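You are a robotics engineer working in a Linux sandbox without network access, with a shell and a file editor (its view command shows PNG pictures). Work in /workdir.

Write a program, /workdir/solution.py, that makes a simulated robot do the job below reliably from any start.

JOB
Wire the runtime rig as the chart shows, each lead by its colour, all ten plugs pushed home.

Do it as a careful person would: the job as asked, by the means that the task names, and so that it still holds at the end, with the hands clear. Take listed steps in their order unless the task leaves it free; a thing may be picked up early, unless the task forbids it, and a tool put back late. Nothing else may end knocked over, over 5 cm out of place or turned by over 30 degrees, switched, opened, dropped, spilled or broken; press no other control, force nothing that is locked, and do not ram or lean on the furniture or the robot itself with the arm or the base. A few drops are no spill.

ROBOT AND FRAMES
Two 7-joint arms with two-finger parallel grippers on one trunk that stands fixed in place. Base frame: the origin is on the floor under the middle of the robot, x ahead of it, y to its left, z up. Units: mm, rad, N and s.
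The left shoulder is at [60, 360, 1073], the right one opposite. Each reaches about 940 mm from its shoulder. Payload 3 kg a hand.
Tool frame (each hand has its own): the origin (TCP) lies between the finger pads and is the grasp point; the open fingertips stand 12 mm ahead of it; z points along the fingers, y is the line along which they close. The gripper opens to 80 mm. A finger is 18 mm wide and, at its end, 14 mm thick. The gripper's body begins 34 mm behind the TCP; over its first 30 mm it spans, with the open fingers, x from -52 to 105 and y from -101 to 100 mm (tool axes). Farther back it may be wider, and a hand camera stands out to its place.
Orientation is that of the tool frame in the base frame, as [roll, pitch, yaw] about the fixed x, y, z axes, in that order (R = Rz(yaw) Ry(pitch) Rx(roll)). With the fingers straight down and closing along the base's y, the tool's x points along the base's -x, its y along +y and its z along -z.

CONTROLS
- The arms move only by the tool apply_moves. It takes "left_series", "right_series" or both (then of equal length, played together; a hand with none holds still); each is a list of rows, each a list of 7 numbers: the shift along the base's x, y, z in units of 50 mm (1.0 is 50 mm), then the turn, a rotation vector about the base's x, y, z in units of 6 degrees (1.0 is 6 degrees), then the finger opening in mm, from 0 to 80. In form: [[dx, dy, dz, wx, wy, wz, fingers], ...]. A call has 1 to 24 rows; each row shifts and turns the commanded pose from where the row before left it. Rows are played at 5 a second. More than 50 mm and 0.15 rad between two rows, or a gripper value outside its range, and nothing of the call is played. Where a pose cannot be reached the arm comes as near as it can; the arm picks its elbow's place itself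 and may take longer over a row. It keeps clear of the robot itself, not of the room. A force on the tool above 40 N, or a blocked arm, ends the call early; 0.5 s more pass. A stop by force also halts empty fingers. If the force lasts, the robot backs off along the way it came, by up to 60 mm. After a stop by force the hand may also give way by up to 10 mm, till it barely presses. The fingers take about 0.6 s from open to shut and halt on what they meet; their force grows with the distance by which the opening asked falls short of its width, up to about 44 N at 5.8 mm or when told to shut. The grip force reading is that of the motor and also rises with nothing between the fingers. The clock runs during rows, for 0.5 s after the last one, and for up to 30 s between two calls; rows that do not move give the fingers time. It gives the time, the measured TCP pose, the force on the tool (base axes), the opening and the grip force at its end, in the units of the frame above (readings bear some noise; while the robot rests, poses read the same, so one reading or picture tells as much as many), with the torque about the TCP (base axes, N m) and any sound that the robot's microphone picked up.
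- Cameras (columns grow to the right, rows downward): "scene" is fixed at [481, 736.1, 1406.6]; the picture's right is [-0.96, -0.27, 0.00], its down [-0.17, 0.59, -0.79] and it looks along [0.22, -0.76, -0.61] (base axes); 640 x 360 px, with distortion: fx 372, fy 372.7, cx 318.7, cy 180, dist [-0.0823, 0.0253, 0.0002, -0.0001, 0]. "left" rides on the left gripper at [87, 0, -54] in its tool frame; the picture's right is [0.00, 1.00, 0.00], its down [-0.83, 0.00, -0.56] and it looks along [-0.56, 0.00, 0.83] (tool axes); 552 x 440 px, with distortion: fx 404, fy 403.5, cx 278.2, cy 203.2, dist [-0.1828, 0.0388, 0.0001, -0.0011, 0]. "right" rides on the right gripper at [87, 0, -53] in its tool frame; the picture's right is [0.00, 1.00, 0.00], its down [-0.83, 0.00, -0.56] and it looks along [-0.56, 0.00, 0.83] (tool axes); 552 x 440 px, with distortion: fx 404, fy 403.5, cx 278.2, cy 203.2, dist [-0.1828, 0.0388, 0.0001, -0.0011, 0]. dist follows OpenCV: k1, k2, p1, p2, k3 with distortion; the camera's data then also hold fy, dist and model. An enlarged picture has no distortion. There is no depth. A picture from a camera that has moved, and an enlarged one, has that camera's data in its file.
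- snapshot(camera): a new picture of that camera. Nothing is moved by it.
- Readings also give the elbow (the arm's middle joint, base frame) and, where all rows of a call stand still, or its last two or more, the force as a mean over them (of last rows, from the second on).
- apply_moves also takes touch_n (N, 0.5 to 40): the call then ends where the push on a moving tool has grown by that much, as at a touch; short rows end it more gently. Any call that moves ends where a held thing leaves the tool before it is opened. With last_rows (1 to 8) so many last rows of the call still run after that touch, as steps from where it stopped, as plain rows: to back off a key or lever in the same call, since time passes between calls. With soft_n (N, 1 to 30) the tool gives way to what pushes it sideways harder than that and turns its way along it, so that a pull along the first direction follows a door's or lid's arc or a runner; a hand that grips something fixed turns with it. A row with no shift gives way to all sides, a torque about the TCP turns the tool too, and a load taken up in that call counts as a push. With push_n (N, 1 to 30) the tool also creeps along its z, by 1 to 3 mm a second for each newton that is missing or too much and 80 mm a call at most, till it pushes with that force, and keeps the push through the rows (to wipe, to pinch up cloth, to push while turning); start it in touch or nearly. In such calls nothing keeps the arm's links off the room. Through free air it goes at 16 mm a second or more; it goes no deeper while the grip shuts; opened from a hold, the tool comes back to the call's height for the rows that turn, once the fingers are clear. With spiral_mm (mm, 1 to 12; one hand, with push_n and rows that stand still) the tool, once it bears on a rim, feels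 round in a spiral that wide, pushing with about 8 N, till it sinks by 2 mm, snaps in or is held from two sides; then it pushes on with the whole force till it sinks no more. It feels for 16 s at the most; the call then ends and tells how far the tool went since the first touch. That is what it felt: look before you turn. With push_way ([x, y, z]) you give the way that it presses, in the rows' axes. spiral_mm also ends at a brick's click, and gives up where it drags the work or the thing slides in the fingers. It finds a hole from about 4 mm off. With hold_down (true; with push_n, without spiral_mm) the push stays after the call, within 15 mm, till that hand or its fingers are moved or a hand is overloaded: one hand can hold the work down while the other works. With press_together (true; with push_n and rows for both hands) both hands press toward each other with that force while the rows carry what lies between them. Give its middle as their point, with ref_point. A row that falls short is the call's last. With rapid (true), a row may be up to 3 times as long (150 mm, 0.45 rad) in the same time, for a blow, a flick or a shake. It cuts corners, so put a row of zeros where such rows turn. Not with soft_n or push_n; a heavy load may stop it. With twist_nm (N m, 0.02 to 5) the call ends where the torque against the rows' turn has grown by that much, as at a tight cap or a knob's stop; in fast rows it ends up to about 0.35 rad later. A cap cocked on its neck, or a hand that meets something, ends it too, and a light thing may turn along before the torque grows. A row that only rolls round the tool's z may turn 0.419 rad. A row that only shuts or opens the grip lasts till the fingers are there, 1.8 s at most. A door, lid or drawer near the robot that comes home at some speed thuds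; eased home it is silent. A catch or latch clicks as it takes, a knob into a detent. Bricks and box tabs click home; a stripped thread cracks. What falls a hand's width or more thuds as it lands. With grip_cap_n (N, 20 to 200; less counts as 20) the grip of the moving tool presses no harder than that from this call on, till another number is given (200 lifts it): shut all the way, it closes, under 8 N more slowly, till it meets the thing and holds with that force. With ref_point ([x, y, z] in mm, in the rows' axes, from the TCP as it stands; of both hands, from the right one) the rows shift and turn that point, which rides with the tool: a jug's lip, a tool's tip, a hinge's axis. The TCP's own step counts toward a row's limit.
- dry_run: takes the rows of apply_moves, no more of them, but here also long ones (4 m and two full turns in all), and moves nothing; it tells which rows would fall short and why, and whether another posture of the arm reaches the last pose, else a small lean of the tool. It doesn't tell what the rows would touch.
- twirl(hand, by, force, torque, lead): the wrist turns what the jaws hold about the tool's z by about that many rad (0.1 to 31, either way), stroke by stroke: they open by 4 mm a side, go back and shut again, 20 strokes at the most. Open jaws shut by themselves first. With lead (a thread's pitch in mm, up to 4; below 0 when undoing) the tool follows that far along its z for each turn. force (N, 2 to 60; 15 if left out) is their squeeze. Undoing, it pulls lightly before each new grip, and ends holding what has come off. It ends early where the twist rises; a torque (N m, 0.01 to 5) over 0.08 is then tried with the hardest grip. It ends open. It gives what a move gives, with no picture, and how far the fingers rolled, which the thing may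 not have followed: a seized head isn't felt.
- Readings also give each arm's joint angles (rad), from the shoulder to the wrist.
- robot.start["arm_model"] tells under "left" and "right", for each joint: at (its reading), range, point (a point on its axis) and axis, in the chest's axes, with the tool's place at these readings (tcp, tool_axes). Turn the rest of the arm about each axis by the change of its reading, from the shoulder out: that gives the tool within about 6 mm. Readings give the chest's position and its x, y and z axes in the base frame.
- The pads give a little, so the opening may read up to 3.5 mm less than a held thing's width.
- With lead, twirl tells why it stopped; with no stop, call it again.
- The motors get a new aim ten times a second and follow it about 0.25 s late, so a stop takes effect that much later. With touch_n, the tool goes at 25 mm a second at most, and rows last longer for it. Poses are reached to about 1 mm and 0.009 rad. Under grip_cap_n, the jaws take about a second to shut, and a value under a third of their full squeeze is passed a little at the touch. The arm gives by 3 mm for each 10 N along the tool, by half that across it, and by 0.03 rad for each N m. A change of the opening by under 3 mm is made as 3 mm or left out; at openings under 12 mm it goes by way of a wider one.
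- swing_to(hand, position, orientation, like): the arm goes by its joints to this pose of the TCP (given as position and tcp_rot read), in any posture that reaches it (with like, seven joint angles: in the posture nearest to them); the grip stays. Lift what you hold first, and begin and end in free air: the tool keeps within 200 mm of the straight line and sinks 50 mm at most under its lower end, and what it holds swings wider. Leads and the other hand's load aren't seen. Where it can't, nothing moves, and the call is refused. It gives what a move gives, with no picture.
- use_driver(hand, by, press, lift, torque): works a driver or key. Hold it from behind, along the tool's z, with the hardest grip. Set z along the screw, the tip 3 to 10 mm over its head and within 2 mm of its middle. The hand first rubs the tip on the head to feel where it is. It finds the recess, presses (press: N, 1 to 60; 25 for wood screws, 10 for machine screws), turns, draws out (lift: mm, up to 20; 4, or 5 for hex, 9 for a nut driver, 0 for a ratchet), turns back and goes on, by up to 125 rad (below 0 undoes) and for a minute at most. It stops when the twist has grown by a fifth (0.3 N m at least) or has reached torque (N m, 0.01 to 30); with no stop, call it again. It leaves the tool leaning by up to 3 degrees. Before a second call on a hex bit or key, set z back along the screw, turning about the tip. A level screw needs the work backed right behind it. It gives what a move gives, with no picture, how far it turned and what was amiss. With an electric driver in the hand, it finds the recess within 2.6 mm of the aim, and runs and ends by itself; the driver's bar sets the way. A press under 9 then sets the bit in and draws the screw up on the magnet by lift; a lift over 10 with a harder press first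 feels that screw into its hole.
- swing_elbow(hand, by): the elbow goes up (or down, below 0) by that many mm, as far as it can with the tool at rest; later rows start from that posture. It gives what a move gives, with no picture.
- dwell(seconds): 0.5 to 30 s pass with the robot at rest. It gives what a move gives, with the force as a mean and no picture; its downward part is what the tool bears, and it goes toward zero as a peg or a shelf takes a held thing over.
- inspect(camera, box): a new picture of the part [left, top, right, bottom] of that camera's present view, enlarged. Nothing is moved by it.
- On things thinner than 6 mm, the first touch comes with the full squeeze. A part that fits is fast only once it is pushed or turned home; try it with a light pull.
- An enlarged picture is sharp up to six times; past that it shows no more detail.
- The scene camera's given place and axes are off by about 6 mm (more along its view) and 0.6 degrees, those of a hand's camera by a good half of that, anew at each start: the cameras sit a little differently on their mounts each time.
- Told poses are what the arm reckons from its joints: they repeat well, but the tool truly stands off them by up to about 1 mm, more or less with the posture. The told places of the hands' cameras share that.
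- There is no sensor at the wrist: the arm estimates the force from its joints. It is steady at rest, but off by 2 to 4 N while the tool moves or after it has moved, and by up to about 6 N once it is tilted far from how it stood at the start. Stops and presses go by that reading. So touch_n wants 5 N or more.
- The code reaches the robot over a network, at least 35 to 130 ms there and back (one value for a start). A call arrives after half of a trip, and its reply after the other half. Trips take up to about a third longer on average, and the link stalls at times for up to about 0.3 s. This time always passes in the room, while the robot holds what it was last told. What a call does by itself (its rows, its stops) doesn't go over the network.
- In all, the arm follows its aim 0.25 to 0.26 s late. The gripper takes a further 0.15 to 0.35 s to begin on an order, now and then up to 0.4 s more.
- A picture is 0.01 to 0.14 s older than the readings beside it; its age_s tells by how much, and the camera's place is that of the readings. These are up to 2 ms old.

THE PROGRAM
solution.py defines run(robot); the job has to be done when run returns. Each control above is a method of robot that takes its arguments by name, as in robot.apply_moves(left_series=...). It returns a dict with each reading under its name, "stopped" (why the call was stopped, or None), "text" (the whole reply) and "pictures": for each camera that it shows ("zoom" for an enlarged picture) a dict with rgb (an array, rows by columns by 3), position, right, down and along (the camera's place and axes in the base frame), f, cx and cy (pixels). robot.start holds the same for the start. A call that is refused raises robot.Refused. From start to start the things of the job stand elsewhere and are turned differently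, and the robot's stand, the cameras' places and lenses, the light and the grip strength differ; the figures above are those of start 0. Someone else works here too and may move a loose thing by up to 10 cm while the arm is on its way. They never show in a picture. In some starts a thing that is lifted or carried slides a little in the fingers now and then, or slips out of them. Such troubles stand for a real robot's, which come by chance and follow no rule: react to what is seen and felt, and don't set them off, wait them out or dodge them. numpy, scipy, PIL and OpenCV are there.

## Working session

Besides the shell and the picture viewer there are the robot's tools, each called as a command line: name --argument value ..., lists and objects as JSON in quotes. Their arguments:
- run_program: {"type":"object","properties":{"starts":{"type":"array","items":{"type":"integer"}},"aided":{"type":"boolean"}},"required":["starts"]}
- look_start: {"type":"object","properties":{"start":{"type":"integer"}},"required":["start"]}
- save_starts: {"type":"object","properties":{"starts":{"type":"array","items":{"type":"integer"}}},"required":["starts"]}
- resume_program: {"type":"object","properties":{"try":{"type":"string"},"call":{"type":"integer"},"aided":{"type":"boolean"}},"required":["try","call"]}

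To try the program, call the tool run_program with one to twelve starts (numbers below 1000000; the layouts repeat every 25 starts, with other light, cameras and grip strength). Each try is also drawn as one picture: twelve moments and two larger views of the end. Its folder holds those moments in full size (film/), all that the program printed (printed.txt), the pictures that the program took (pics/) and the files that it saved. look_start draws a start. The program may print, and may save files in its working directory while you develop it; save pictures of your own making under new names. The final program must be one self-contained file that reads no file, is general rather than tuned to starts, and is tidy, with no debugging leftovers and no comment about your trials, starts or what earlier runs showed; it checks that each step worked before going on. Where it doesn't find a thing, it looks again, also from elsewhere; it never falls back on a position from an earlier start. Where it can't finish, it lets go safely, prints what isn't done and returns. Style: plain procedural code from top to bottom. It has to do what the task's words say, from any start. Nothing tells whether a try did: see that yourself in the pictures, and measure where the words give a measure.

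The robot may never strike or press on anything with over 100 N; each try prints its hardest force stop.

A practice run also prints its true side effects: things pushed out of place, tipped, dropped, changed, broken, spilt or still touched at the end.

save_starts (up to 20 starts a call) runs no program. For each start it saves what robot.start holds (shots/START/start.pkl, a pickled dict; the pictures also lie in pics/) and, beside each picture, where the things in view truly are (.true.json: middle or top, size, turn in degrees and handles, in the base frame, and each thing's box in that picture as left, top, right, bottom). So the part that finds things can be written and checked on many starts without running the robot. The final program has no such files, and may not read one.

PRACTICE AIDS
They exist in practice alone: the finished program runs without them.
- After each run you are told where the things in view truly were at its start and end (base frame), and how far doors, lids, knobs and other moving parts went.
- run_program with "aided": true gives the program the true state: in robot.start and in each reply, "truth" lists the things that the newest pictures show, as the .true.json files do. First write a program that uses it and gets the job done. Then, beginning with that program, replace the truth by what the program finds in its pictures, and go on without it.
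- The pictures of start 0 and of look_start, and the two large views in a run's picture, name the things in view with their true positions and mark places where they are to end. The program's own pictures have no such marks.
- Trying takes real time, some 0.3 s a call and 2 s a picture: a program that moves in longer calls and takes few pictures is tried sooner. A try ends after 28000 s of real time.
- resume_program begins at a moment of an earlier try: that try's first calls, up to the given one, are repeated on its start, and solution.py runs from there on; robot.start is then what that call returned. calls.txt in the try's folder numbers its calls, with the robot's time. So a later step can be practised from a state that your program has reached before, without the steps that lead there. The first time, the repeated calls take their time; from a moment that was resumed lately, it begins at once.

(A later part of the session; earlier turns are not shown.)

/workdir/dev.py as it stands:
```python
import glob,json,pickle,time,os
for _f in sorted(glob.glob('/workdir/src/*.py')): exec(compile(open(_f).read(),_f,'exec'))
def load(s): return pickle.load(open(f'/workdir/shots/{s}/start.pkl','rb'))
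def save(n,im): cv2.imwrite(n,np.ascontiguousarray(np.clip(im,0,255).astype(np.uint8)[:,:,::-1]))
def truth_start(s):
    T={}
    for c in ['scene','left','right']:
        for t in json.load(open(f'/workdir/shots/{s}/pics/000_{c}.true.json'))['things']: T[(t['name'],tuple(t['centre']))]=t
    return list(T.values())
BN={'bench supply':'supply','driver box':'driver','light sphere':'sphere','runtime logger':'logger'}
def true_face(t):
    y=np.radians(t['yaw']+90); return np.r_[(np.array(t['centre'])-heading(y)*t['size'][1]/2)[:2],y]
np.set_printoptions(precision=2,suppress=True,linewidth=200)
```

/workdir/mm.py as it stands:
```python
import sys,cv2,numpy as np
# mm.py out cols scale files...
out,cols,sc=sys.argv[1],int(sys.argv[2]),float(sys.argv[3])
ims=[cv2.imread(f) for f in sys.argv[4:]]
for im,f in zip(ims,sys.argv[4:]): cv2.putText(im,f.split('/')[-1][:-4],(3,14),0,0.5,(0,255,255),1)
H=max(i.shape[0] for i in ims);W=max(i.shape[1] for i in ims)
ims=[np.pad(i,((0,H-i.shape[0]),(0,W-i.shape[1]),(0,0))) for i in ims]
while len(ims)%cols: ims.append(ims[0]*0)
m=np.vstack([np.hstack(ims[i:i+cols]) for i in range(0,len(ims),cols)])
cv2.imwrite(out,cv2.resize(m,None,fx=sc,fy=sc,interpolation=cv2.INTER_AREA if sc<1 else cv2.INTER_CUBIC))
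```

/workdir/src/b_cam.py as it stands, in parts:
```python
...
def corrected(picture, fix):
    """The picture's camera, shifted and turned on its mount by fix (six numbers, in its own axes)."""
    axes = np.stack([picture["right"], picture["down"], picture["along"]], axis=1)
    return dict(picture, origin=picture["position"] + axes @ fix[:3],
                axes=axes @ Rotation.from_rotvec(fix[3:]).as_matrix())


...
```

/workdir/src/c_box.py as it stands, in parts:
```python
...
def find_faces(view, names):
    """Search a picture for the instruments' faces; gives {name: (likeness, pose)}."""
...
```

View /workdir/tmp/a.png

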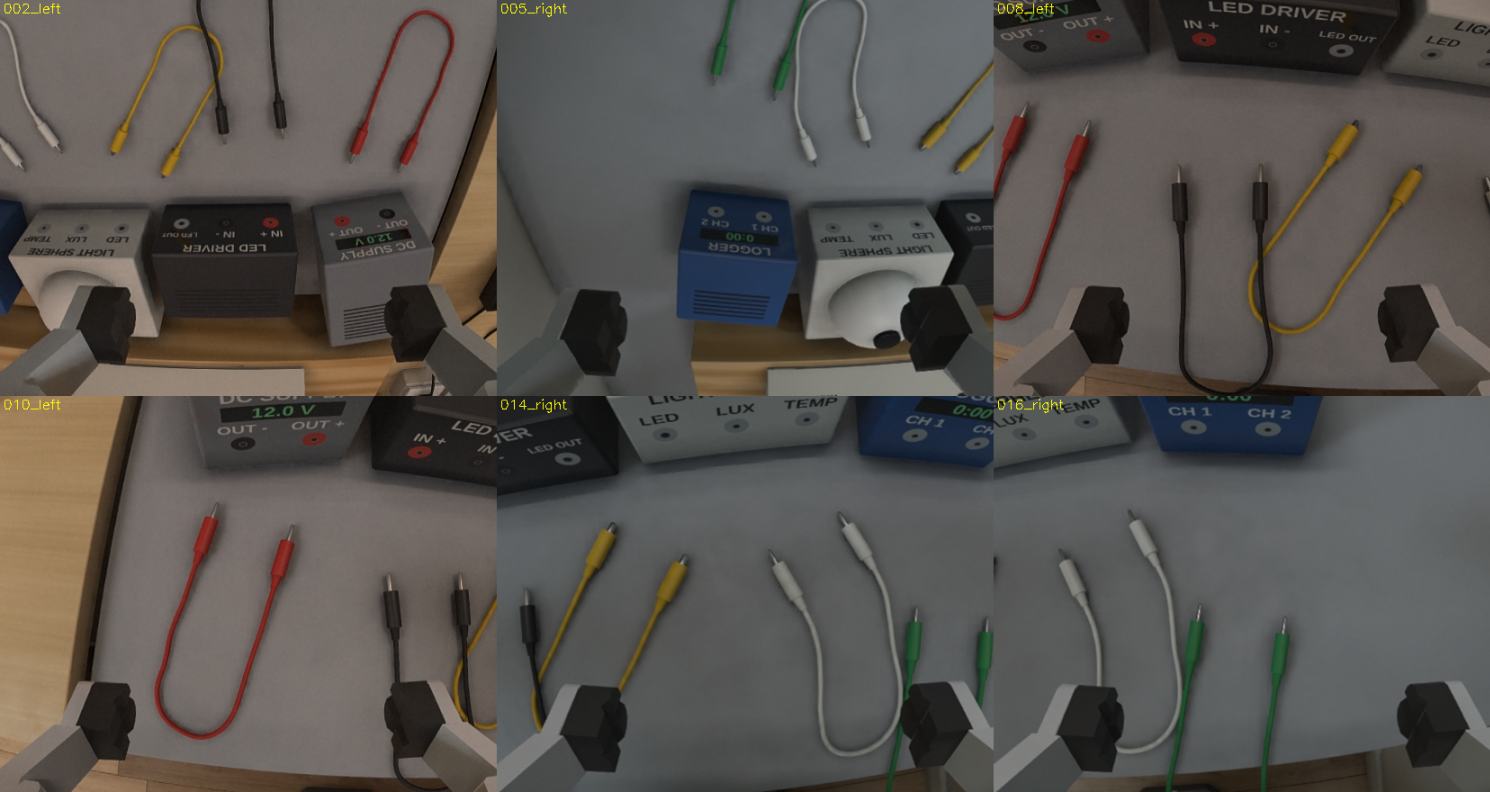

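run_program --starts '[2,3,4,5,6,7,8,9,10,11,12,13]' --aided true

```text
start 2: the program ran to its end; ended at 28 s after 14 calls; force stops 0; side effects: none; picture: runs/010_start2/film.png
truly, at the start (base frame, mm): black lead middle [634.0, 113.0, 745.0]; black plug middle [732.0, 156.0, 746.0], turned -86.0 degrees; black plug middle [731.0, 90.0, 746.0], turned -83.0 degrees; red lead middle [526.0, 191.0, 742.0]; red plug middle [618.0, 240.0, 746.0], turned -81.0 degrees; red plug middle [628.0, 175.0, 746.0], turned -81.0 degrees; yellow lead middle [573.0, 54.0, 744.0]; yellow plug middle [670.0, 32.0, 747.0], turned -124.0 degrees; yellow plug middle [644.0, -16.0, 746.0], turned -115.0 degrees; green lead middle [600.0, -235.0, 743.0]; green plug middle [699.0, -207.0, 746.0], turned -93.0 degrees; green plug middle [695.0, -273.0, 746.0], turned -93.0 degrees; white lead middle [585.0, -119.0, 743.0]; white plug middle [686.0, -103.0, 746.0], turned -100.0 degrees; white plug middle [675.0, -168.0, 746.0], turned -100.0 degrees; bench supply middle [857.0, 291.0, 795.0], turned -82.0 degrees
truly, at the end (base frame, mm): black lead middle [634.0, 113.0, 745.0]; black plug middle [732.0, 156.0, 746.0], turned -86.0 degrees; black plug middle [731.0, 90.0, 746.0], turned -83.0 degrees; red lead middle [526.0, 191.0, 742.0]; red plug middle [618.0, 240.0, 746.0], turned -81.0 degrees; red plug middle [628.0, 175.0, 746.0], turned -81.0 degrees; yellow lead middle [573.0, 54.0, 744.0]; yellow plug middle [670.0, 32.0, 747.0], turned -124.0 degrees; green lead middle [600.0, -235.0, 743.0]; green plug middle [699.0, -207.0, 746.0], turned -93.0 degrees; green plug middle [695.0, -273.0, 746.0], turned -93.0 degrees; white lead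 middle [585.0, -119.0, 743.0]; white plug middle [686.0, -103.0, 746.0], turned -100.0 degrees; white plug middle [675.0, -168.0, 746.0], turned -100.0 degrees; runtime logger middle [850.0, -232.0, 795.0], turned -90.0 degrees; bench supply middle [857.0, 291.0, 795.0], turned -82.0 degrees
A left [ 580.   150.  1060.2] [0.225, 0.051, 0.162, 2.037, -0.012, 1.058, 0.393] [152.1, 325.1, 1384.8] None
supply 0.9158296585083008 [773.45 273.84   0.15]
driver 0.9078096747398376 [791.   113.71   0.  ]
A right [ 579.6 -220.2 1059.9] [0.192, -0.016, 0.07, 2.117, 0.003, 1.042, 0.257] [135.0, -340.0, 1390.0] None
sphere 0.819659948348999 [791.76 -67.31   0.01]
logger 0.9349851012229919 [ 791.51 -232.49    0.  ]
True
B left [605.7 114.1 930.3] [-0.478, 0.401, 0.942, 2.241, -1.792, 0.607, -1.155] [239.9, 378.0, 1344.9] None
True
B left [588.9 272.9 930.2] [-0.742, 0.188, 0.827, 2.381, -2.14, 0.264, -0.958] [184.8, 392.0, 1373.0] None
True
True
B right [606.9 -67.5 930.1] [-0.208, 0.396, 0.756, 2.164, -1.693, 0.618, -1.162] [245.1, -340.8, 1340.9] None
True
B right [ 606.8 -232.4  930. ] [-0.281, 0.201, 0.449, 2.311, -2.023, 0.267, -0.979] [200.2, -362.9, 1368.0] None
True

start 3: the program ran to its end; ended at 28 s after 14 calls; force stops 0; side effects: none; picture: runs/010_start3/film.png
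truly, at the start (base frame, mm): black lead middle [475.0, 88.0, 743.0]; black plug middle [578.0, 105.0, 746.0], turned -99.0 degrees; black plug middle [567.0, 40.0, 746.0], turned -99.0 degrees; red lead middle [484.0, 208.0, 743.0]; red plug middle [588.0, 210.0, 746.0], turned -107.0 degrees; red plug middle [568.0, 147.0, 746.0], turned -107.0 degrees; yellow lead middle [456.0, -81.0, 744.0]; yellow plug middle [538.0, -23.0, 746.0], turned -71.0 degrees; yellow plug middle [555.0, -78.0, 747.0], turned -72.0 degrees; green lead middle [456.0, -277.0, 743.0]; green plug middle [558.0, -286.0, 746.0], turned -114.0 degrees; green plug middle [532.0, -346.0, 746.0], turned -113.0 degrees; white lead middle [474.0, -138.0, 744.0]; white plug middle [573.0, -159.0, 746.0], turned -120.0 degrees; white plug middle [545.0, -211.0, 746.0], turned -119.0 degrees; bench supply middle [775.0, 183.0, 795.0], turned -90.0 degrees
truly, at the end (base frame, mm): black lead middle [475.0, 88.0, 743.0]; black plug middle [578.0, 105.0, 746.0], turned -99.0 degrees; black plug middle [567.0, 40.0, 746.0], turned -99.0 degrees; red lead middle [484.0, 208.0, 743.0]; red plug middle [588.0, 210.0, 746.0], turned -107.0 degrees; red plug middle [568.0, 147.0, 746.0], turned -107.0 degrees; yellow lead middle [456.0, -81.0, 744.0]; yellow plug middle [538.0, -23.0, 746.0], turned -71.0 degrees; yellow plug middle [555.0, -78.0, 747.0], turned -72.0 degrees; green lead middle [456.0, -277.0, 743.0]; green plug middle [558.0, -286.0, 746.0], turned -114.0 degrees; green plug middle [532.0, -346.0, 746.0], turned -113.0 degrees; white lead middle [474.0, -138.0, 744.0]; white plug middle [573.0, -159.0, 746.0], turned -120.0 degrees; white plug middle [545.0, -211.0, 746.0], turned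 -119.0 degrees; alcohol bottle cap middle [725.0, 565.0, 894.0], turned -80.0 degrees
A left [ 579.8  150.3 1059.9] [0.309, 0.049, 0.075, 2.037, -0.003, 1.058, 0.387] [151.1, 323.9, 1384.9] None
supply 0.91944819688797 [687.56 182.65   0.01]
driver 0.8883923888206482 [688.48  14.5    0.  ]
A right [ 579.8 -220.3 1060.4] [0.138, -0.014, 0.126, 2.115, 0.002, 1.044, 0.262] [135.0, -338.8, 1389.8] None
sphere 0.5568928718566895 [ 610.16 -317.99    0.01]
logger 0.9174079895019531 [ 656.08 -335.29    0.  ]
True
B left [503.5  14.4 929.9] [-0.337, 0.365, 1.108, 2.328, -1.651, 0.808, -1.025] [223.0, 338.9, 1354.8] None
True
B left [502.4 183.1 930.3] [-0.433, -0.044, 0.777, 2.574, -1.939, 0.3, -0.838] [125.1, 325.9, 1391.1] None
True
True
B right [ 425.4 -317.9  930.4] [0.15, -0.307, -0.129, 2.84, -2.506, 0.197, -0.565] [44.2, -373.1, 1399.1] None
True
B right [ 471.8 -335.2  930.1] [0.557, -0.202, -0.607, 2.709, -2.506, 0.213, -0.665] [87.0, -399.1, 1396.0] None
True

start 4: the program ran to its end; ended at 28 s after 14 calls; force stops 0; side effects: none; picture: runs/010_start4/film.png
truly, at the start (base frame, mm): black lead middle [613.0, 57.0, 743.0]; black plug middle [703.0, 109.0, 746.0], turned -78.0 degrees; black plug middle [716.0, 45.0, 746.0], turned -78.0 degrees; red lead middle [632.0, 227.0, 743.0]; red plug middle [733.0, 252.0, 746.0], turned -94.0 degrees; red plug middle [727.0, 186.0, 746.0], turned -94.0 degrees; yellow lead middle [588.0, -103.0, 743.0]; yellow plug middle [676.0, -54.0, 746.0], turned -80.0 degrees; yellow plug middle [688.0, -119.0, 746.0], turned -80.0 degrees; green lead middle [555.0, -311.0, 743.0]; green plug middle [657.0, -323.0, 746.0], turned -115.0 degrees; green plug middle [629.0, -383.0, 746.0], turned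 -115.0 degrees; white lead middle [644.0, -259.0, 743.0]; white plug middle [738.0, -217.0, 746.0], turned -84.0 degrees; white plug middle [744.0, -283.0, 746.0], turned -84.0 degrees; driver box middle [824.0, 21.0, 788.0], turned -89.0 degrees
truly, at the end (base frame, mm): black lead middle [613.0, 57.0, 743.0]; black plug middle [703.0, 109.0, 746.0], turned -78.0 degrees; black plug middle [716.0, 45.0, 746.0], turned -78.0 degrees; red lead middle [632.0, 227.0, 743.0]; red plug middle [733.0, 252.0, 746.0], turned -94.0 degrees; red plug middle [727.0, 186.0, 746.0], turned -94.0 degrees; yellow lead middle [588.0, -103.0, 743.0]; yellow plug middle [676.0, -54.0, 746.0], turned -80.0 degrees; green lead middle [555.0, -311.0, 743.0]; green plug middle [657.0, -323.0, 746.0], turned -115.0 degrees; green plug middle [629.0, -383.0, 746.0], turned -115.0 degrees; white lead middle [644.0, -259.0, 743.0]; white plug middle [738.0, -217.0, 746.0], turned -84.0 degrees; white plug middle [744.0, -283.0, 746.0], turned -84.0 degrees; runtime logger middle [850.0, -332.0, 795.0], turned -90.0 degrees; fume fan rotor middle [900.0, 484.0, 862.0], turned to 0.0 degrees (shut 0.0, open 360.0)
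truly, parts that move: fume fan rotor turns from 0 (shut) to 360 (open) degrees: 0 at the start, 0 to 0 on the way, 0 at the end
A left [ 579.3  150.5 1060.5] [0.309, 0.047, 0.075, 2.039, -0.003, 1.056, 0.387] [151.1, 324.9, 1384.9] None
supply 0.8927760720252991 [791.42 181.09  -0.01]
driver 0.8931559324264526 [764.36  22.23   0.01]
A right [ 580.  -219.4 1060.9] [0.131, -0.014, 0.133, 2.112, 0.0, 1.045, 0.264] [135.1, -338.7, 1390.1] None
sphere 0.8216422200202942 [ 793.   -164.27   -0.  ]
logger 0.9417863488197327 [ 793.31 -329.47   -0.  ]
True
B left [579.3  22.  929.6] [-0.298, 0.503, 0.988, 2.162, -1.717, 0.803, -1.14] [264.0, 349.9, 1328.0] None
True
B left [606.6 181.5 930.5] [-0.583, 0.305, 0.881, 2.306, -1.892, 0.454, -1.108] [215.9, 386.9, 1359.0] None
True
True
B right [ 608.1 -164.   929.7] [-0.538, 0.326, 0.88, 2.286, -1.862, 0.489, -1.127] [222.9, -382.9, 1355.0] None
True
B right [ 608.6 -329.4  930.4] [-0.974, 0.288, 0.932, 2.328, -2.215, 0.236, -1.047] [191.9, -436.0, 1362.1] None
True

start 5: the program ran to its end; ended at 28 s after 14 calls; force stops 0; side effects: none; picture: runs/010_start5/film.png
truly, at the start (base frame, mm): black lead middle [546.0, 151.0, 743.0]; black plug middle [649.0, 163.0, 746.0], turned -102.0 degrees; black plug middle [636.0, 99.0, 746.0], turned -102.0 degrees; red lead middle [540.0, 340.0, 743.0]; red plug middle [644.0, 333.0, 746.0], turned -113.0 degrees; red plug middle [619.0, 272.0, 746.0], turned -113.0 degrees; yellow lead middle [522.0, 0.0, 743.0]; yellow plug middle [606.0, 56.0, 746.0], turned -75.0 degrees; yellow plug middle [622.0, -8.0, 746.0], turned -75.0 degrees; green lead middle [577.0, -222.0, 743.0]; green plug middle [678.0, -240.0, 746.0], turned -119.0 degrees; green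 plug middle [645.0, -298.0, 746.0], turned -119.0 degrees; white lead middle [546.0, -131.0, 743.0]; white plug middle [632.0, -76.0, 746.0], turned -76.0 degrees; white plug middle [648.0, -140.0, 746.0], turned -76.0 degrees; runtime logger middle [800.0, -232.0, 795.0], turned -90.0 degrees
truly, at the end (base frame, mm): black lead middle [546.0, 151.0, 743.0]; black plug middle [649.0, 163.0, 746.0], turned -102.0 degrees; black plug middle [636.0, 99.0, 746.0], turned -102.0 degrees; red lead middle [540.0, 340.0, 743.0]; red plug middle [644.0, 333.0, 746.0], turned -113.0 degrees; red plug middle [619.0, 272.0, 746.0], turned -113.0 degrees; yellow lead middle [522.0, 0.0, 743.0]; yellow plug middle [606.0, 56.0, 746.0], turned -75.0 degrees; yellow plug middle [622.0, -8.0, 746.0], turned -75.0 degrees; green lead middle [577.0, -222.0, 743.0]; green plug middle [678.0, -240.0, 746.0], turned -119.0 degrees; green plug middle [645.0, -298.0, 746.0], turned -119.0 degrees; white lead middle [546.0, -131.0, 743.0]; white plug middle [632.0, -76.0, 746.0], turned -76.0 degrees; white plug middle [648.0, -140.0, 746.0], turned -76.0 degrees; runtime logger middle [800.0, -232.0, 795.0], turned -90.0 degrees
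A left [ 580.5  151.2 1060.9] [0.161, 0.051, 0.223, 2.035, -0.012, 1.058, 0.391] [152.0, 327.1, 1385.0] None
supply 0.9211961627006531 [728.81 286.21   0.11]
driver 0.913754403591156 [726.18 114.88   0.02]
A right [ 579.4 -219.8 1060.3] [0.175, -0.017, 0.089, 2.119, 0.002, 1.04, 0.264] [134.0, -338.8, 1390.0] None
sphere 0.8400251865386963 [740.51 -69.11   0.  ]
logger 0.9527636170387268 [ 741.03 -230.59    0.  ]
True
B left [541.1 115.2 930.6] [-0.429, 0.183, 0.915, 2.414, -1.766, 0.51, -1.011] [184.0, 344.9, 1374.9] None
True
B left [544.1 286.5 929.7] [-0.651, 0.038, 0.723, 2.482, -2.32, 0.188, -0.707] [152.0, 361.2, 1386.0] None
True
True
B right [555.2 -69.  930.3] [-0.281, 0.29, 0.862, 2.307, -1.702, 0.618, -1.066] [214.0, -339.0, 1361.0] None
True
B right [ 556.4 -230.3  930.1] [-0.504, 0.087, 0.7, 2.456, -2.077, 0.278, -0.876] [165.1, -357.1, 1382.1] None
True

start 6: the program ran to its end; ended at 28 s after 14 calls; force stops 0; side effects: none; picture: runs/010_start6/film.png
truly, at the start (base frame, mm): black lead middle [611.0, 108.0, 743.0]; black plug middle [714.0, 121.0, 746.0], turned -102.0 degrees; black plug middle [701.0, 56.0, 746.0], turned -102.0 degrees; red lead middle [572.0, 195.0, 744.0]; red plug middle [674.0, 175.0, 746.0], turned -120.0 degrees; red plug middle [640.0, 116.0, 747.0], turned -120.0 degrees; yellow lead middle [557.0, -43.0, 744.0]; yellow plug middle [647.0, 5.0, 746.0], turned -78.0 degrees; yellow plug middle [655.0, -53.0, 746.0], turned -78.0 degrees; green lead middle [578.0, -308.0, 743.0]; green plug middle [653.0, -238.0, 746.0], turned -65.0 degrees; green plug middle [680.0, -298.0, 746.0], turned -65.0 degrees; white lead middle [630.0, -53.0, 743.0]; white plug middle [723.0, -12.0, 746.0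], turned -85.0 degrees; white plug middle [729.0, -78.0, 746.0], turned -84.0 degrees; runtime logger middle [846.0, -287.0, 795.0], turned -90.0 degrees
truly, at the end (base frame, mm): black lead middle [611.0, 108.0, 743.0]; black plug middle [714.0, 121.0, 746.0], turned -102.0 degrees; black plug middle [701.0, 56.0, 746.0], turned -102.0 degrees; red lead middle [572.0, 195.0, 744.0]; red plug middle [674.0, 175.0, 746.0], turned -120.0 degrees; red plug middle [640.0, 116.0, 747.0], turned -120.0 degrees; yellow lead middle [557.0, -43.0, 744.0]; yellow plug middle [647.0, 5.0, 746.0], turned -78.0 degrees; yellow plug middle [655.0, -53.0, 746.0], turned -78.0 degrees; green lead middle [578.0, -308.0, 743.0]; green plug middle [653.0, -238.0, 746.0], turned -65.0 degrees; green plug middle [680.0, -298.0, 746.0], turned -65.0 degrees; white lead middle [630.0, -53.0, 743.0]; white plug middle [723.0, -12.0, 746.0], turned -85.0 degrees; white plug middle [729.0, -78.0, 746.0], turned -84.0 degrees; runtime logger middle [846.0, -287.0, 795.0], turned -90.0 degrees
A left [ 579.2  149.6 1059.7] [0.232, 0.049, 0.157, 2.039, -0.012, 1.056, 0.396] [151.0, 324.9, 1385.0] None
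supply 0.9133662581443787 [786.64 229.21  -0.  ]
driver 0.8948858380317688 [786.74  68.83   0.01]
A right [ 580.1 -220.  1059.8] [0.19, -0.017, 0.072, 2.121, 0.003, 1.035, 0.262] [134.0, -339.9, 1390.0] None
sphere 0.8146826028823853 [ 795.04 -112.9     0.01]
logger 0.9456862807273865 [ 789.95 -283.61    0.  ]
True
B left [601.2  68.9 930.6] [-0.389, 0.464, 0.96, 2.187, -1.749, 0.703, -1.168] [256.2, 366.9, 1334.0] None
True
B left [601.7 229.3 929.5] [-0.702, 0.262, 0.888, 2.346, -2.004, 0.365, -1.061] [201.8, 396.0, 1365.0] None
True
True
B right [ 610.  -113.1  929.7] [-0.414, 0.387, 0.869, 2.224, -1.775, 0.581, -1.157] [240.0, -370.0, 1346.1] None
True
B right [ 605.1 -283.1  929.9] [-0.668, 0.222, 0.728, 2.332, -2.143, 0.248, -0.981] [196.1, -397.1, 1368.1] None
True

start 7: the program ran to its end; ended at 29 s after 14 calls; force stops 0; side effects: none; picture: runs/010_start7/film.png
truly, at the start (base frame, mm): black lead middle [581.0, 145.0, 744.0]; black plug middle [669.0, 200.0, 746.0], turned -77.0 degrees; black plug middle [684.0, 135.0, 746.0], turned -76.0 degrees; red lead middle [593.0, 332.0, 743.0]; red plug middle [697.0, 341.0, 746.0], turned -103.0 degrees; red plug middle [681.0, 277.0, 746.0], turned -103.0 degrees; yellow lead middle [570.0, 80.0, 744.0]; yellow plug middle [669.0, 60.0, 746.0], turned -120.0 degrees; yellow plug middle [635.0, 3.0, 746.0], turned -121.0 degrees; green lead middle [524.0, -246.0, 742.0]; green plug middle [602.0, -178.0, 746.0], turned -68.0 degrees; green plug middle [627.0, -240.0, 746.0], turned -68.0 degrees; white lead middle [607.0, -89.0, 743.0]; white plug middle [707.0, -66.0, 746.0], turned -96.0 degrees; white plug middle [700.0, -132.0, 746.0], turned -96.0 degrees
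truly, at the end (base frame, mm): black lead middle [581.0, 145.0, 744.0]; black plug middle [669.0, 200.0, 746.0], turned -77.0 degrees; black plug middle [684.0, 135.0, 746.0], turned -76.0 degrees; red lead middle [593.0, 332.0, 743.0]; red plug middle [697.0, 341.0, 746.0], turned -103.0 degrees; red plug middle [681.0, 277.0, 746.0], turned -103.0 degrees; yellow lead middle [570.0, 80.0, 744.0]; yellow plug middle [669.0, 60.0, 746.0], turned -120.0 degrees; green lead middle [524.0, -246.0, 742.0]; green plug middle [602.0, -178.0, 746.0], turned -68.0 degrees; green plug middle [627.0, -240.0, 746.0], turned -68.0 degrees; white lead middle [607.0, -89.0, 743.0]; white plug middle [707.0, -66.0, 746.0], turned -96.0 degrees; white plug middle [700.0, -132.0, 746.0], turned -96.0 degrees; runtime logger middle [850.0, -232.0, 795.0], turned -90.0 degrees; alcohol bottle cap middle [825.0, 665.0, 894.0], turned -80.0 degrees
A left [ 579.6  149.2 1060.4] [0.155, 0.052, 0.234, 2.035, -0.016, 1.059, 0.398] [152.1, 325.9, 1383.9] None
supply 0.8925387263298035 [789.3  280.74   0.  ]
driver 0.9188560247421265 [790.95 116.3    0.01]
A right [ 580.5 -219.9 1059.4] [0.164, -0.014, 0.099, 2.115, 0.002, 1.04, 0.262] [135.2, -339.0, 1389.9] None
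sphere 0.526924192905426 [ 717.93 -248.56    0.08]
logger 0.918184220790863 [ 788.95 -234.18    0.01]
True
B left [606.1 116.8 930.4] [-0.483, 0.396, 0.939, 2.243, -1.791, 0.597, -1.159] [239.0, 379.1, 1345.9] None
True
B left [604.4 281.2 929.7] [-0.806, 0.25, 0.873, 2.346, -2.114, 0.284, -1.037] [194.9, 410.0, 1366.1] None
True
True
B right [ 532.8 -248.5  929.8] [0.105, 0.007, 0.059, 2.515, -2.187, 0.225, -0.752] [144.0, -346.0, 1387.9] None
True
B right [ 603.6 -234.3  930. ] [-0.298, 0.192, 0.463, 2.325, -2.002, 0.271, -0.998] [198.0, -363.9, 1369.1] None
True

start 8: the program ran to its end; ended at 28 s after 14 calls; force stops 0; side effects: none; picture: runs/010_start8/film.png
truly, at the start (base frame, mm): black lead middle [471.0, 122.0, 743.0]; black plug middle [558.0, 178.0, 746.0], turned -76.0 degrees; black plug middle [574.0, 114.0, 746.0], turned -76.0 degrees; red lead middle [474.0, 304.0, 743.0]; red plug middle [578.0, 300.0, 746.0], turned -111.0 degrees; red plug middle [554.0, 238.0, 746.0], turned -111.0 degrees; yellow lead middle [514.0, 15.0, 743.0]; yellow plug middle [604.0, 61.0, 746.0], turned -82.0 degrees; yellow plug middle [613.0, -4.0, 746.0], turned -82.0 degrees; green lead middle [470.0, -251.0, 743.0]; green plug middle [543.0, -179.0, 746.0], turned -64.0 degrees; green plug middle [572.0, -239.0, 746.0], turned -64.0 degrees; white lead middle [408.0, 38.0, 741.0]; white plug middle [510.0, 27.0, 746.0], turned -116.0 degrees; white plug middle [482.0, -33.0, 746.0], turned -115.0 degrees; runtime logger middle [750.0, -232.0, 795.0], turned -90.0 degrees
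truly, at the end (base frame, mm): black lead middle [471.0, 122.0, 743.0]; black plug middle [558.0, 178.0, 746.0], turned -76.0 degrees; black plug middle [574.0, 114.0, 746.0], turned -76.0 degrees; red lead middle [474.0, 304.0, 743.0]; red plug middle [578.0, 300.0, 746.0], turned -111.0 degrees; red plug middle [554.0, 238.0, 746.0], turned -111.0 degrees; yellow lead middle [514.0, 15.0, 743.0]; yellow plug middle [604.0, 61.0, 746.0], turned -82.0 degrees; yellow plug middle [613.0, -4.0, 746.0], turned -82.0 degrees; green lead middle [470.0, -251.0, 743.0]; green plug middle [543.0, -179.0, 746.0], turned -64.0 degrees; green plug middle [572.0, -239.0, 746.0], turned -64.0 degrees; white lead middle [408.0, 38.0, 741.0]; white plug middle [510.0, 27.0, 746.0], turned -116.0 degrees; white plug middle [482.0, -33.0, 746.0], turned -115.0 degrees; runtime logger middle [750.0, -232.0, 795.0], turned -90.0 degrees
A left [ 579.9  150.2 1060.2] [0.183, 0.051, 0.202, 2.035, -0.014, 1.058, 0.396] [152.2, 326.0, 1384.9] None
supply 0.8994863629341125 [688.43 280.37  -0.  ]
driver 0.9204922914505005 [682.66 115.11   0.01]
A right [ 580.1 -220.3 1059.7] [0.178, -0.016, 0.086, 2.117, 0.002, 1.038, 0.264] [135.2, -339.0, 1390.1] None
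sphere 0.8408089876174927 [694.51 -68.49   0.  ]
logger 0.9519813060760498 [ 694.17 -234.97    0.  ]
True
B left [497.6 114.6 930.1] [-0.089, 0.031, 0.611, 2.52, -1.73, 0.436, -0.93] [141.1, 320.0, 1387.0] None
True
B left [503.7 280.9 930.4] [-0.267, -0.079, 0.377, 2.59, -2.375, 0.18, -0.59] [118.0, 343.9, 1394.0] None
True
True
B right [509.3 -68.5 930. ] [-0.3, 0.173, 0.923, 2.421, -1.669, 0.588, -0.993] [178.0, -328.0, 1376.0] None
True
B right [ 509.8 -235.2  930.4] [-0.499, -0.058, 0.712, 2.574, -2.154, 0.227, -0.723] [124.1, -333.7, 1392.2] None
True

start 9: the program ran to its end; ended at 26 s after 14 calls; force stops 0; side effects: none; picture: runs/010_start9/film.png
truly, at the start (base frame, mm): black lead middle [586.0, 114.0, 743.0]; black plug middle [658.0, 188.0, 746.0], turned -63.0 degrees; black plug middle [688.0, 130.0, 746.0], turned -63.0 degrees; red lead middle [609.0, 317.0, 743.0]; red plug middle [713.0, 312.0, 746.0], turned -111.0 degrees; red plug middle [689.0, 251.0, 746.0], turned -111.0 degrees; yellow lead middle [609.0, 1.0, 743.0]; yellow plug middle [698.0, 48.0, 746.0], turned -82.0 degrees; yellow plug middle [708.0, -17.0, 746.0], turned -82.0 degrees; green lead middle [515.0, -190.0, 742.0]; green plug middle [614.0, -164.0, 746.0], turned -94.0 degrees; green plug middle [610.0, -229.0, 746.0], turned -94.0 degrees; white lead middle [623.0, -123.0, 743.0]; white plug middle [724.0, -109.0, 746.0], turned -100.0 degrees; white plug middle [713.0, -174.0, 746.0], turned -100.0 degrees; bench supply middle [860.0, 302.0, 795.0], turned -74.0 degrees
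truly, at the end (base frame, mm): black lead middle [586.0, 114.0, 743.0]; black plug middle [658.0, 188.0, 746.0], turned -63.0 degrees; black plug middle [688.0, 130.0, 746.0], turned -63.0 degrees; red lead middle [609.0, 317.0, 743.0]; red plug middle [713.0, 312.0, 746.0], turned -111.0 degrees; red plug middle [689.0, 251.0, 746.0], turned -111.0 degrees; yellow lead middle [609.0, 1.0, 743.0]; yellow plug middle [698.0, 48.0, 746.0], turned -82.0 degrees; green lead middle [515.0, -190.0, 742.0]; green plug middle [614.0, -164.0, 746.0], turned -94.0 degrees; green plug middle [610.0, -229.0, 746.0], turned -94.0 degrees; white lead middle [623.0, -123.0, 743.0]; white plug middle [724.0, -109.0, 746.0], turned -100.0 degrees; white plug middle [713.0, -174.0, 746.0], turned -100.0 degrees; runtime logger middle [850.0, -232.0, 795.0], turned -90.0 degrees; bench supply middle [860.0, 302.0, 795.0], turned -74.0 degrees
A left [ 580.3  150.2 1059.9] [0.225, 0.051, 0.162, 2.037, -0.012, 1.056, 0.393] [152.0, 325.1, 1384.1] None
supply 0.9034138917922974 [778.25 275.27   0.29]
driver 0.9258744716644287 [774.23 112.51   0.03]
A right [ 579.7 -220.1 1060.5] [0.187, -0.016, 0.077, 2.115, 0.002, 1.044, 0.262] [134.9, -340.1, 1390.0] None
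sphere 0.903877317905426 [796.74 -64.44   0.  ]
logger 0.9541268944740295 [ 796.45 -232.41    0.  ]
True
B left [589.7 112.8 930.1] [-0.48, 0.356, 0.949, 2.283, -1.791, 0.592, -1.119] [228.9, 371.9, 1351.9] None
True
B left [593.3 275.6 929.9] [-0.731, 0.201, 0.812, 2.368, -2.15, 0.264, -0.955] [187.9, 394.9, 1371.0] None
True
True
B right [611.8 -63.9 929.7] [-0.197, 0.414, 0.749, 2.145, -1.695, 0.62, -1.169] [250.1, -340.9, 1337.9] None
True
B right [ 611.9 -232.4  930.2] [-0.272, 0.213, 0.436, 2.295, -2.019, 0.262, -0.988] [204.1, -364.2, 1366.0] None
True

start 10: the program ran to its end; ended at 28 s after 14 calls; force stops 0; side effects: none; picture: runs/010_start10/film.png
truly, at the start (base frame, mm): black lead middle [485.0, 182.0, 743.0]; black plug middle [589.0, 185.0, 746.0], turned -107.0 degrees; black plug middle [569.0, 122.0, 746.0], turned -107.0 degrees; red lead middle [489.0, 307.0, 743.0]; red plug middle [593.0, 301.0, 746.0], turned -112.0 degrees; red plug middle [568.0, 239.0, 746.0], turned -112.0 degrees; yellow lead middle [521.0, -8.0, 743.0]; yellow plug middle [613.0, 32.0, 746.0], turned -85.0 degrees; yellow plug middle [618.0, -33.0, 746.0], turned -85.0 degrees; green lead middle [518.0, -179.0, 743.0]; green plug middle [620.0, -192.0, 746.0], turned -116.0 degrees; green plug middle [591.0, -251.0, 746.0], turned -116.0 degrees; white lead middle [446.0, -102.0, 743.0]; white plug middle [540.0, -61.0, 746.0], turned -85.0 degrees; white plug middle [546.0, -126.0, 746.0], turned -87.0 degrees; driver box middle [723.0, 118.0, 788.0], turned -89.0 degrees
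truly, at the end (base frame, mm): black lead middle [485.0, 182.0, 743.0]; black plug middle [589.0, 185.0, 746.0], turned -107.0 degrees; black plug middle [569.0, 122.0, 746.0], turned -107.0 degrees; red lead middle [489.0, 307.0, 743.0]; red plug middle [593.0, 301.0, 746.0], turned -112.0 degrees; red plug middle [568.0, 239.0, 746.0], turned -112.0 degrees; yellow lead middle [521.0, -8.0, 743.0]; yellow plug middle [613.0, 32.0, 746.0], turned -85.0 degrees; yellow plug middle [618.0, -33.0, 746.0], turned -85.0 degrees; green lead middle [518.0, -179.0, 743.0]; green plug middle [620.0, -192.0, 746.0], turned -116.0 degrees; green plug middle [591.0, -251.0, 746.0], turned -116.0 degrees; white lead middle [446.0, -102.0, 743.0]; white plug middle [540.0, -61.0, 746.0], turned -85.0 degrees; white plug middle [546.0, -126.0, 746.0], turned -87.0 degrees; runtime logger middle [750.0, -232.0, 795.0], turned -90.0 degrees
A left [ 579.7  149.7 1060.1] [0.216, 0.052, 0.171, 2.033, -0.012, 1.059, 0.394] [152.0, 325.0, 1384.0] None
supply 0.9010133147239685 [688.22 286.53  -0.  ]
driver 0.8991180658340454 [659.84 119.17   0.01]
A right [ 580.  -220.  1059.6] [0.148, -0.016, 0.115, 2.119, 0.002, 1.038, 0.264] [134.9, -339.1, 1389.9] None
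sphere 0.5744653940200806 [ 639.04 -240.87    0.02]
logger 0.9505215883255005 [ 691.56 -233.89   -0.01]
True
B left [474.9 119.1 930.5] [-0.209, -0.04, 0.749, 2.583, -1.728, 0.41, -0.89] [118.1, 315.0, 1391.1] None
True
B left [503.3 286.8 930.2] [-0.372, -0.08, 0.475, 2.588, -2.429, 0.171, -0.534] [118.2, 342.0, 1393.9] None
True
True
B right [ 454.4 -241.4  930.4] [-0.393, -0.227, 0.648, 2.71, -2.265, 0.169, -0.525] [72.1, -310.9, 1395.9] None
True
B right [ 506.5 -233.8  929.8] [-0.447, -0.063, 0.663, 2.581, -2.162, 0.225, -0.709] [122.9, -334.1, 1391.9] None
True

start 11: the program ran to its end; ended at 28 s after 14 calls; force stops 0; side effects: none; picture: runs/010_start11/film.png
truly, at the start (base frame, mm): black lead middle [636.0, 125.0, 743.0]; black plug middle [735.0, 162.0, 746.0], turned -84.0 degrees; black plug middle [734.0, 99.0, 746.0], turned -87.0 degrees; red lead middle [559.0, 343.0, 743.0]; red plug middle [660.0, 320.0, 746.0], turned -121.0 degrees; red plug middle [626.0, 263.0, 746.0], turned -121.0 degrees; yellow lead middle [603.0, 49.0, 743.0]; yellow plug middle [700.0, 45.0, 746.0], turned -111.0 degrees; yellow plug middle [687.0, -9.0, 746.0], turned -109.0 degrees; green lead middle [534.0, -152.0, 743.0]; green plug middle [625.0, -104.0, 746.0], turned -81.0 degrees; green plug middle [636.0, -169.0, 746.0], turned -81.0 degrees; white lead middle [634.0, -100.0, 743.0]; white plug middle [732.0, -69.0, 746.0], turned -91.0 degrees; white plug middle [730.0, -135.0, 746.0], turned -91.0 degrees; runtime logger middle [816.0, -233.0, 795.0], turned -89.0 degrees
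truly, at the end (base frame, mm): black lead middle [636.0, 125.0, 743.0]; black plug middle [735.0, 162.0, 746.0], turned -84.0 degrees; black plug middle [734.0, 99.0, 746.0], turned -87.0 degrees; red lead middle [559.0, 343.0, 743.0]; red plug middle [660.0, 320.0, 746.0], turned -121.0 degrees; red plug middle [626.0, 263.0, 746.0], turned -121.0 degrees; yellow lead middle [603.0, 49.0, 743.0]; yellow plug middle [700.0, 45.0, 746.0], turned -111.0 degrees; yellow plug middle [687.0, -9.0, 746.0], turned -109.0 degrees; green lead middle [534.0, -152.0, 743.0]; green plug middle [625.0, -104.0, 746.0], turned -81.0 degrees; green plug middle [636.0, -169.0, 746.0], turned -81.0 degrees; white lead middle [634.0, -100.0, 743.0]; white plug middle [732.0, -69.0, 746.0], turned -91.0 degrees; white plug middle [730.0, -135.0, 746.0], turned -91.0 degrees; runtime logger middle [816.0, -233.0, 795.0], turned -89.0 degrees
A left [ 579.7  149.9 1059.9] [0.253, 0.052, 0.133, 2.033, -0.009, 1.061, 0.389] [151.9, 325.0, 1383.8] None
supply 0.9151667356491089 [777.65 287.04   0.  ]
driver 0.8932468891143799 [796.41 120.71  -0.  ]
A right [ 579.6 -219.8 1060. ] [0.194, -0.017, 0.068, 2.121, 0.003, 1.038, 0.262] [134.1, -339.7, 1389.9] None
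sphere 0.7134575247764587 [790.59 -66.47  -0.  ]
logger 0.9369924068450928 [ 754.25 -236.63    0.02]
True
B left [611.  120.8 929.8] [-0.48, 0.403, 0.925, 2.234, -1.803, 0.595, -1.159] [241.1, 380.0, 1343.9] None
True
B left [592.3 287.2 929.7] [-0.812, 0.208, 0.867, 2.374, -2.185, 0.262, -0.948] [186.1, 401.9, 1371.0] None
True
True
B right [605.7 -66.1 929.5] [-0.222, 0.403, 0.775, 2.166, -1.703, 0.627, -1.157] [246.9, -343.0, 1339.8] None
True
B right [ 569.7 -236.8  930. ] [-0.469, 0.12, 0.641, 2.419, -2.082, 0.265, -0.899] [174.1, -363.1, 1379.1] None
True

start 12: the program ran to its end; ended at 30 s after 14 calls; force stops 0; side effects: none; picture: runs/010_start12/film.png
truly, at the start (base frame, mm): black lead middle [557.0, -6.0, 746.0]; black plug middle [618.0, 73.0, 746.0], turned -54.0 degrees; black plug middle [654.0, 34.0, 747.0], turned -56.0 degrees; red lead middle [562.0, 182.0, 743.0]; red plug middle [635.0, 256.0, 746.0], turned -63.0 degrees; red plug middle [665.0, 197.0, 746.0], turned -63.0 degrees; yellow lead middle [555.0, -26.0, 743.0]; yellow plug middle [658.0, -32.0, 746.0], turned -109.0 degrees; yellow plug middle [629.0, -91.0, 746.0], turned -112.0 degrees; green lead middle [524.0, -275.0, 743.0]; green plug middle [624.0, -298.0, 746.0], turned -122.0 degrees; green plug middle [588.0, -354.0, 746.0], turned -122.0 degrees; white lead middle [521.0, -165.0, 743.0]; white plug middle [621.0, -141.0, 746.0], turned -95.0 degrees; white plug middle [615.0, -207.0, 746.0], turned -95.0 degrees; runtime logger middle [800.0, -332.0, 795.0], turned -90.0 degrees
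truly, at the end (base frame, mm): black lead middle [557.0, -6.0, 746.0]; black plug middle [618.0, 73.0, 746.0], turned -54.0 degrees; black plug middle [654.0, 34.0, 747.0], turned -56.0 degrees; red lead middle [562.0, 182.0, 743.0]; red plug middle [635.0, 256.0, 746.0], turned -63.0 degrees; red plug middle [665.0, 197.0, 746.0], turned -63.0 degrees; yellow lead middle [555.0, -26.0, 743.0]; yellow plug middle [658.0, -32.0, 746.0], turned -109.0 degrees; green lead middle [524.0, -275.0, 743.0]; green plug middle [624.0, -298.0, 746.0], turned -122.0 degrees; green plug middle [588.0, -354.0, 746.0], turned -122.0 degrees; white lead middle [521.0, -165.0, 743.0]; white plug middle [621.0, -141.0, 746.0], turned -95.0 degrees; white plug middle [615.0, -207.0, 746.0], turned -95.0 degrees; runtime logger middle [800.0, -332.0, 795.0], turned -90.0 degrees; fume fan rotor middle [850.0, 484.0, 862.0], turned to 0.0 degrees (shut 0.0, open 360.0)
truly, parts that move: fume fan rotor turns from 0 (shut) to 360 (open) degrees: 0 at the start, 0 to 0 on the way, 0 at the end
A left [ 579.8  150.2 1060.1] [0.297, 0.047, 0.087, 2.04, -0.005, 1.052, 0.387] [150.2, 324.8, 1385.2] None
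supply 0.9387825727462769 [728.26 194.63  -0.  ]
driver 0.9184811115264893 [735.48  21.52   0.  ]
A right [ 579.8 -220.  1059.6] [0.159, -0.014, 0.103, 2.117, 0.0, 1.04, 0.265] [135.0, -338.9, 1390.0] None
sphere 0.5643352270126343 [680.06 -37.41   0.  ]
logger 0.9495251774787903 [ 735.95 -335.53   -0.01]
True
B left [550.3  21.7 930.1] [-0.318, 0.445, 1.03, 2.234, -1.698, 0.799, -1.091] [247.9, 346.8, 1340.0] None
True
B left [542.9 195.  929.8] [-0.463, 0.075, 0.747, 2.477, -1.97, 0.321, -0.909] [160.1, 347.0, 1384.1] None
True
True
B right [495.  -37.4 929.7] [-0.375, 0.264, 1.1, 2.396, -1.648, 0.721, -0.997] [197.1, -334.9, 1368.0] None
True
B right [ 550.7 -335.3  929.9] [-1.499, 0.258, 1.433, 2.508, -2.311, 0.276, -0.97] [148.0, -446.1, 1375.9] None
True

start 13: the program ran to its end; ended at 27 s after 14 calls; force stops 0; side effects: none; picture: runs/010_start13/film.png
truly, at the start (base frame, mm): black lead middle [573.0, 101.0, 743.0]; black plug middle [672.0, 133.0, 746.0], turned -91.0 degrees; black plug middle [671.0, 67.0, 746.0], turned -91.0 degrees; red lead middle [504.0, 188.0, 743.0]; red plug middle [589.0, 248.0, 746.0], turned -74.0 degrees; red plug middle [608.0, 184.0, 746.0], turned -74.0 degrees; yellow lead middle [558.0, 6.0, 744.0]; yellow plug middle [657.0, 28.0, 746.0], turned -100.0 degrees; yellow plug middle [645.0, -37.0, 746.0], turned -100.0 degrees; green lead middle [547.0, -272.0, 743.0]; green plug middle [635.0, -219.0, 746.0], turned -78.0 degrees; green plug middle [649.0, -283.0, 746.0], turned -78.0 degrees; white lead middle [452.0, -19.0, 741.0]; white plug middle [554.0, -24.0, 746.0], turned -112.0 degrees; white plug middle [530.0, -86.0, 746.0], turned -112.0 degrees; runtime logger middle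 [800.0, -282.0, 795.0], turned -90.0 degrees
truly, at the end (base frame, mm): black lead middle [573.0, 101.0, 743.0]; black plug middle [672.0, 133.0, 746.0], turned -91.0 degrees; black plug middle [671.0, 67.0, 746.0], turned -91.0 degrees; red lead middle [504.0, 188.0, 743.0]; red plug middle [589.0, 248.0, 746.0], turned -74.0 degrees; red plug middle [608.0, 184.0, 746.0], turned -74.0 degrees; yellow lead middle [558.0, 6.0, 744.0]; yellow plug middle [657.0, 28.0, 746.0], turned -100.0 degrees; yellow plug middle [645.0, -37.0, 746.0], turned -100.0 degrees; green lead middle [547.0, -272.0, 743.0]; green plug middle [635.0, -219.0, 746.0], turned -78.0 degrees; green plug middle [649.0, -283.0, 746.0], turned -78.0 degrees; white lead middle [452.0, -19.0, 741.0]; white plug middle [554.0, -24.0, 746.0], turned -112.0 degrees; white plug middle [530.0, -86.0, 746.0], turned -112.0 degrees; runtime logger middle [800.0, -282.0, 795.0], turned -90.0 degrees
A left [ 579.6  149.9 1060.3] [0.175, 0.051, 0.213, 2.035, -0.012, 1.059, 0.394] [151.9, 326.0, 1383.9] None
supply 0.9136730432510376 [735.09 234.41   0.01]
driver 0.9107043743133545 [737.27  69.97   0.02]
A right [ 580.1 -219.7 1060.5] [0.124, -0.014, 0.138, 2.114, 0.002, 1.045, 0.262] [135.2, -338.9, 1390.2] None
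sphere 0.8964440226554871 [ 739.25 -107.93    0.01]
logger 0.9570522904396057 [ 739.62 -273.25    0.01]
True
B left [552.4  70.  929.9] [-0.424, 0.34, 1.016, 2.32, -1.737, 0.672, -1.066] [221.9, 356.0, 1355.9] None
True
B left [550.4 234.6 930.1] [-0.614, 0.075, 0.799, 2.473, -2.091, 0.269, -0.867] [160.0, 357.9, 1383.9] None
True
True
B right [ 554.2 -107.6  930. ] [-0.428, 0.241, 0.922, 2.37, -1.775, 0.545, -1.035] [200.1, -351.9, 1368.0] None
True
B right [ 554.2 -273.1  930. ] [-0.658, 0.072, 0.752, 2.461, -2.236, 0.213, -0.787] [159.9, -366.0, 1384.1] None
True
```

```bash
cd /workdir; python3 mm.py tmp/a.png 3 0.9 runs/010_start{3,7,10,12,11,9}/pics/005_right.png
```

```text
(no output)
```

View /workdir/tmp/a.png

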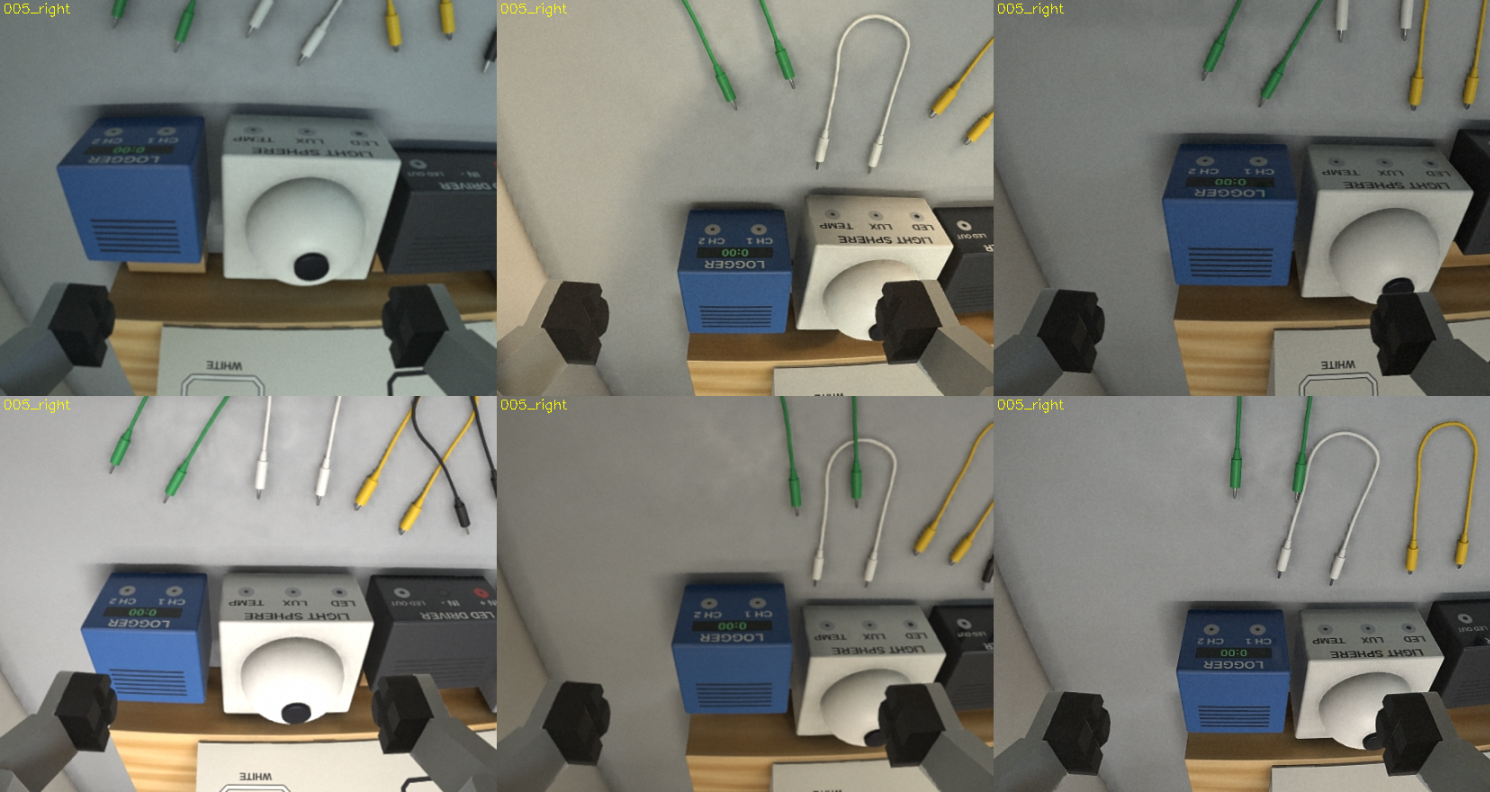

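```bash
cd /workdir; cat >> dev.py <<'E'
def surveys():
    for f in sorted(glob.glob('/workdir/runs/*/survey.pkl'),key=lambda f:(f.split('/')[-2][:3],int(f.split('start')[1].split('/')[0]))):
        yield f.split('/')[-2],pickle.load(open(f,'rb'))
E
cat > t_face2.py <<'E'
from dev import *
for n,D in surveys():
    if n.split('start')[1] not in ('3','7','10','12','11'): continue
    p=D[1]['pic']; v=corrected(p,np.zeros(6))
    rgb=p['rgb'].astype(np.float32)+1; g=np.median((rgb[...,1:2]/rgb).reshape(-1,3),axis=0)
    v2=dict(v,rgb=p['rgb']*g.astype(np.float32))
    print(n,g,find_faces(v,['sphere']),find_faces(v2,['sphere']))
E
python3 t_face2.py
```

```text
010_start3 [1.09 1.   1.02] {'sphere': (np.float64(0.5568928718566895), array([ 610.16, -317.99,    0.01]))} {'sphere': (np.float64(0.5754634141921997), array([ 610.05, -317.92,    0.01]))}
010_start7 [0.99 1.   1.1 ] {'sphere': (np.float64(0.526924192905426), array([ 717.93, -248.56,    0.08]))} {'sphere': (np.float64(0.5138135552406311), array([ 718.2 , -248.63,    0.08]))}
010_start10 [1.02 1.   1.04] {'sphere': (np.float64(0.5744653940200806), array([ 639.04, -240.87,    0.02]))} {'sphere': (np.float64(0.5688303112983704), array([ 639.01, -240.85,    0.02]))}
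010_start11 [0.98 1.   1.08] {'sphere': (np.float64(0.7134575247764587), array([790.59, -66.47,  -0.  ]))} {'sphere': (np.float64(0.719860315322876), array([790.54, -66.52,  -0.  ]))}
010_start12 [0.99 1.   1.01] {'sphere': (np.float64(0.5643352270126343), array([680.06, -37.41,   0.  ]))} {'sphere': (np.float64(0.562102198600769), array([680.12, -37.49,  -0.  ]))}
```

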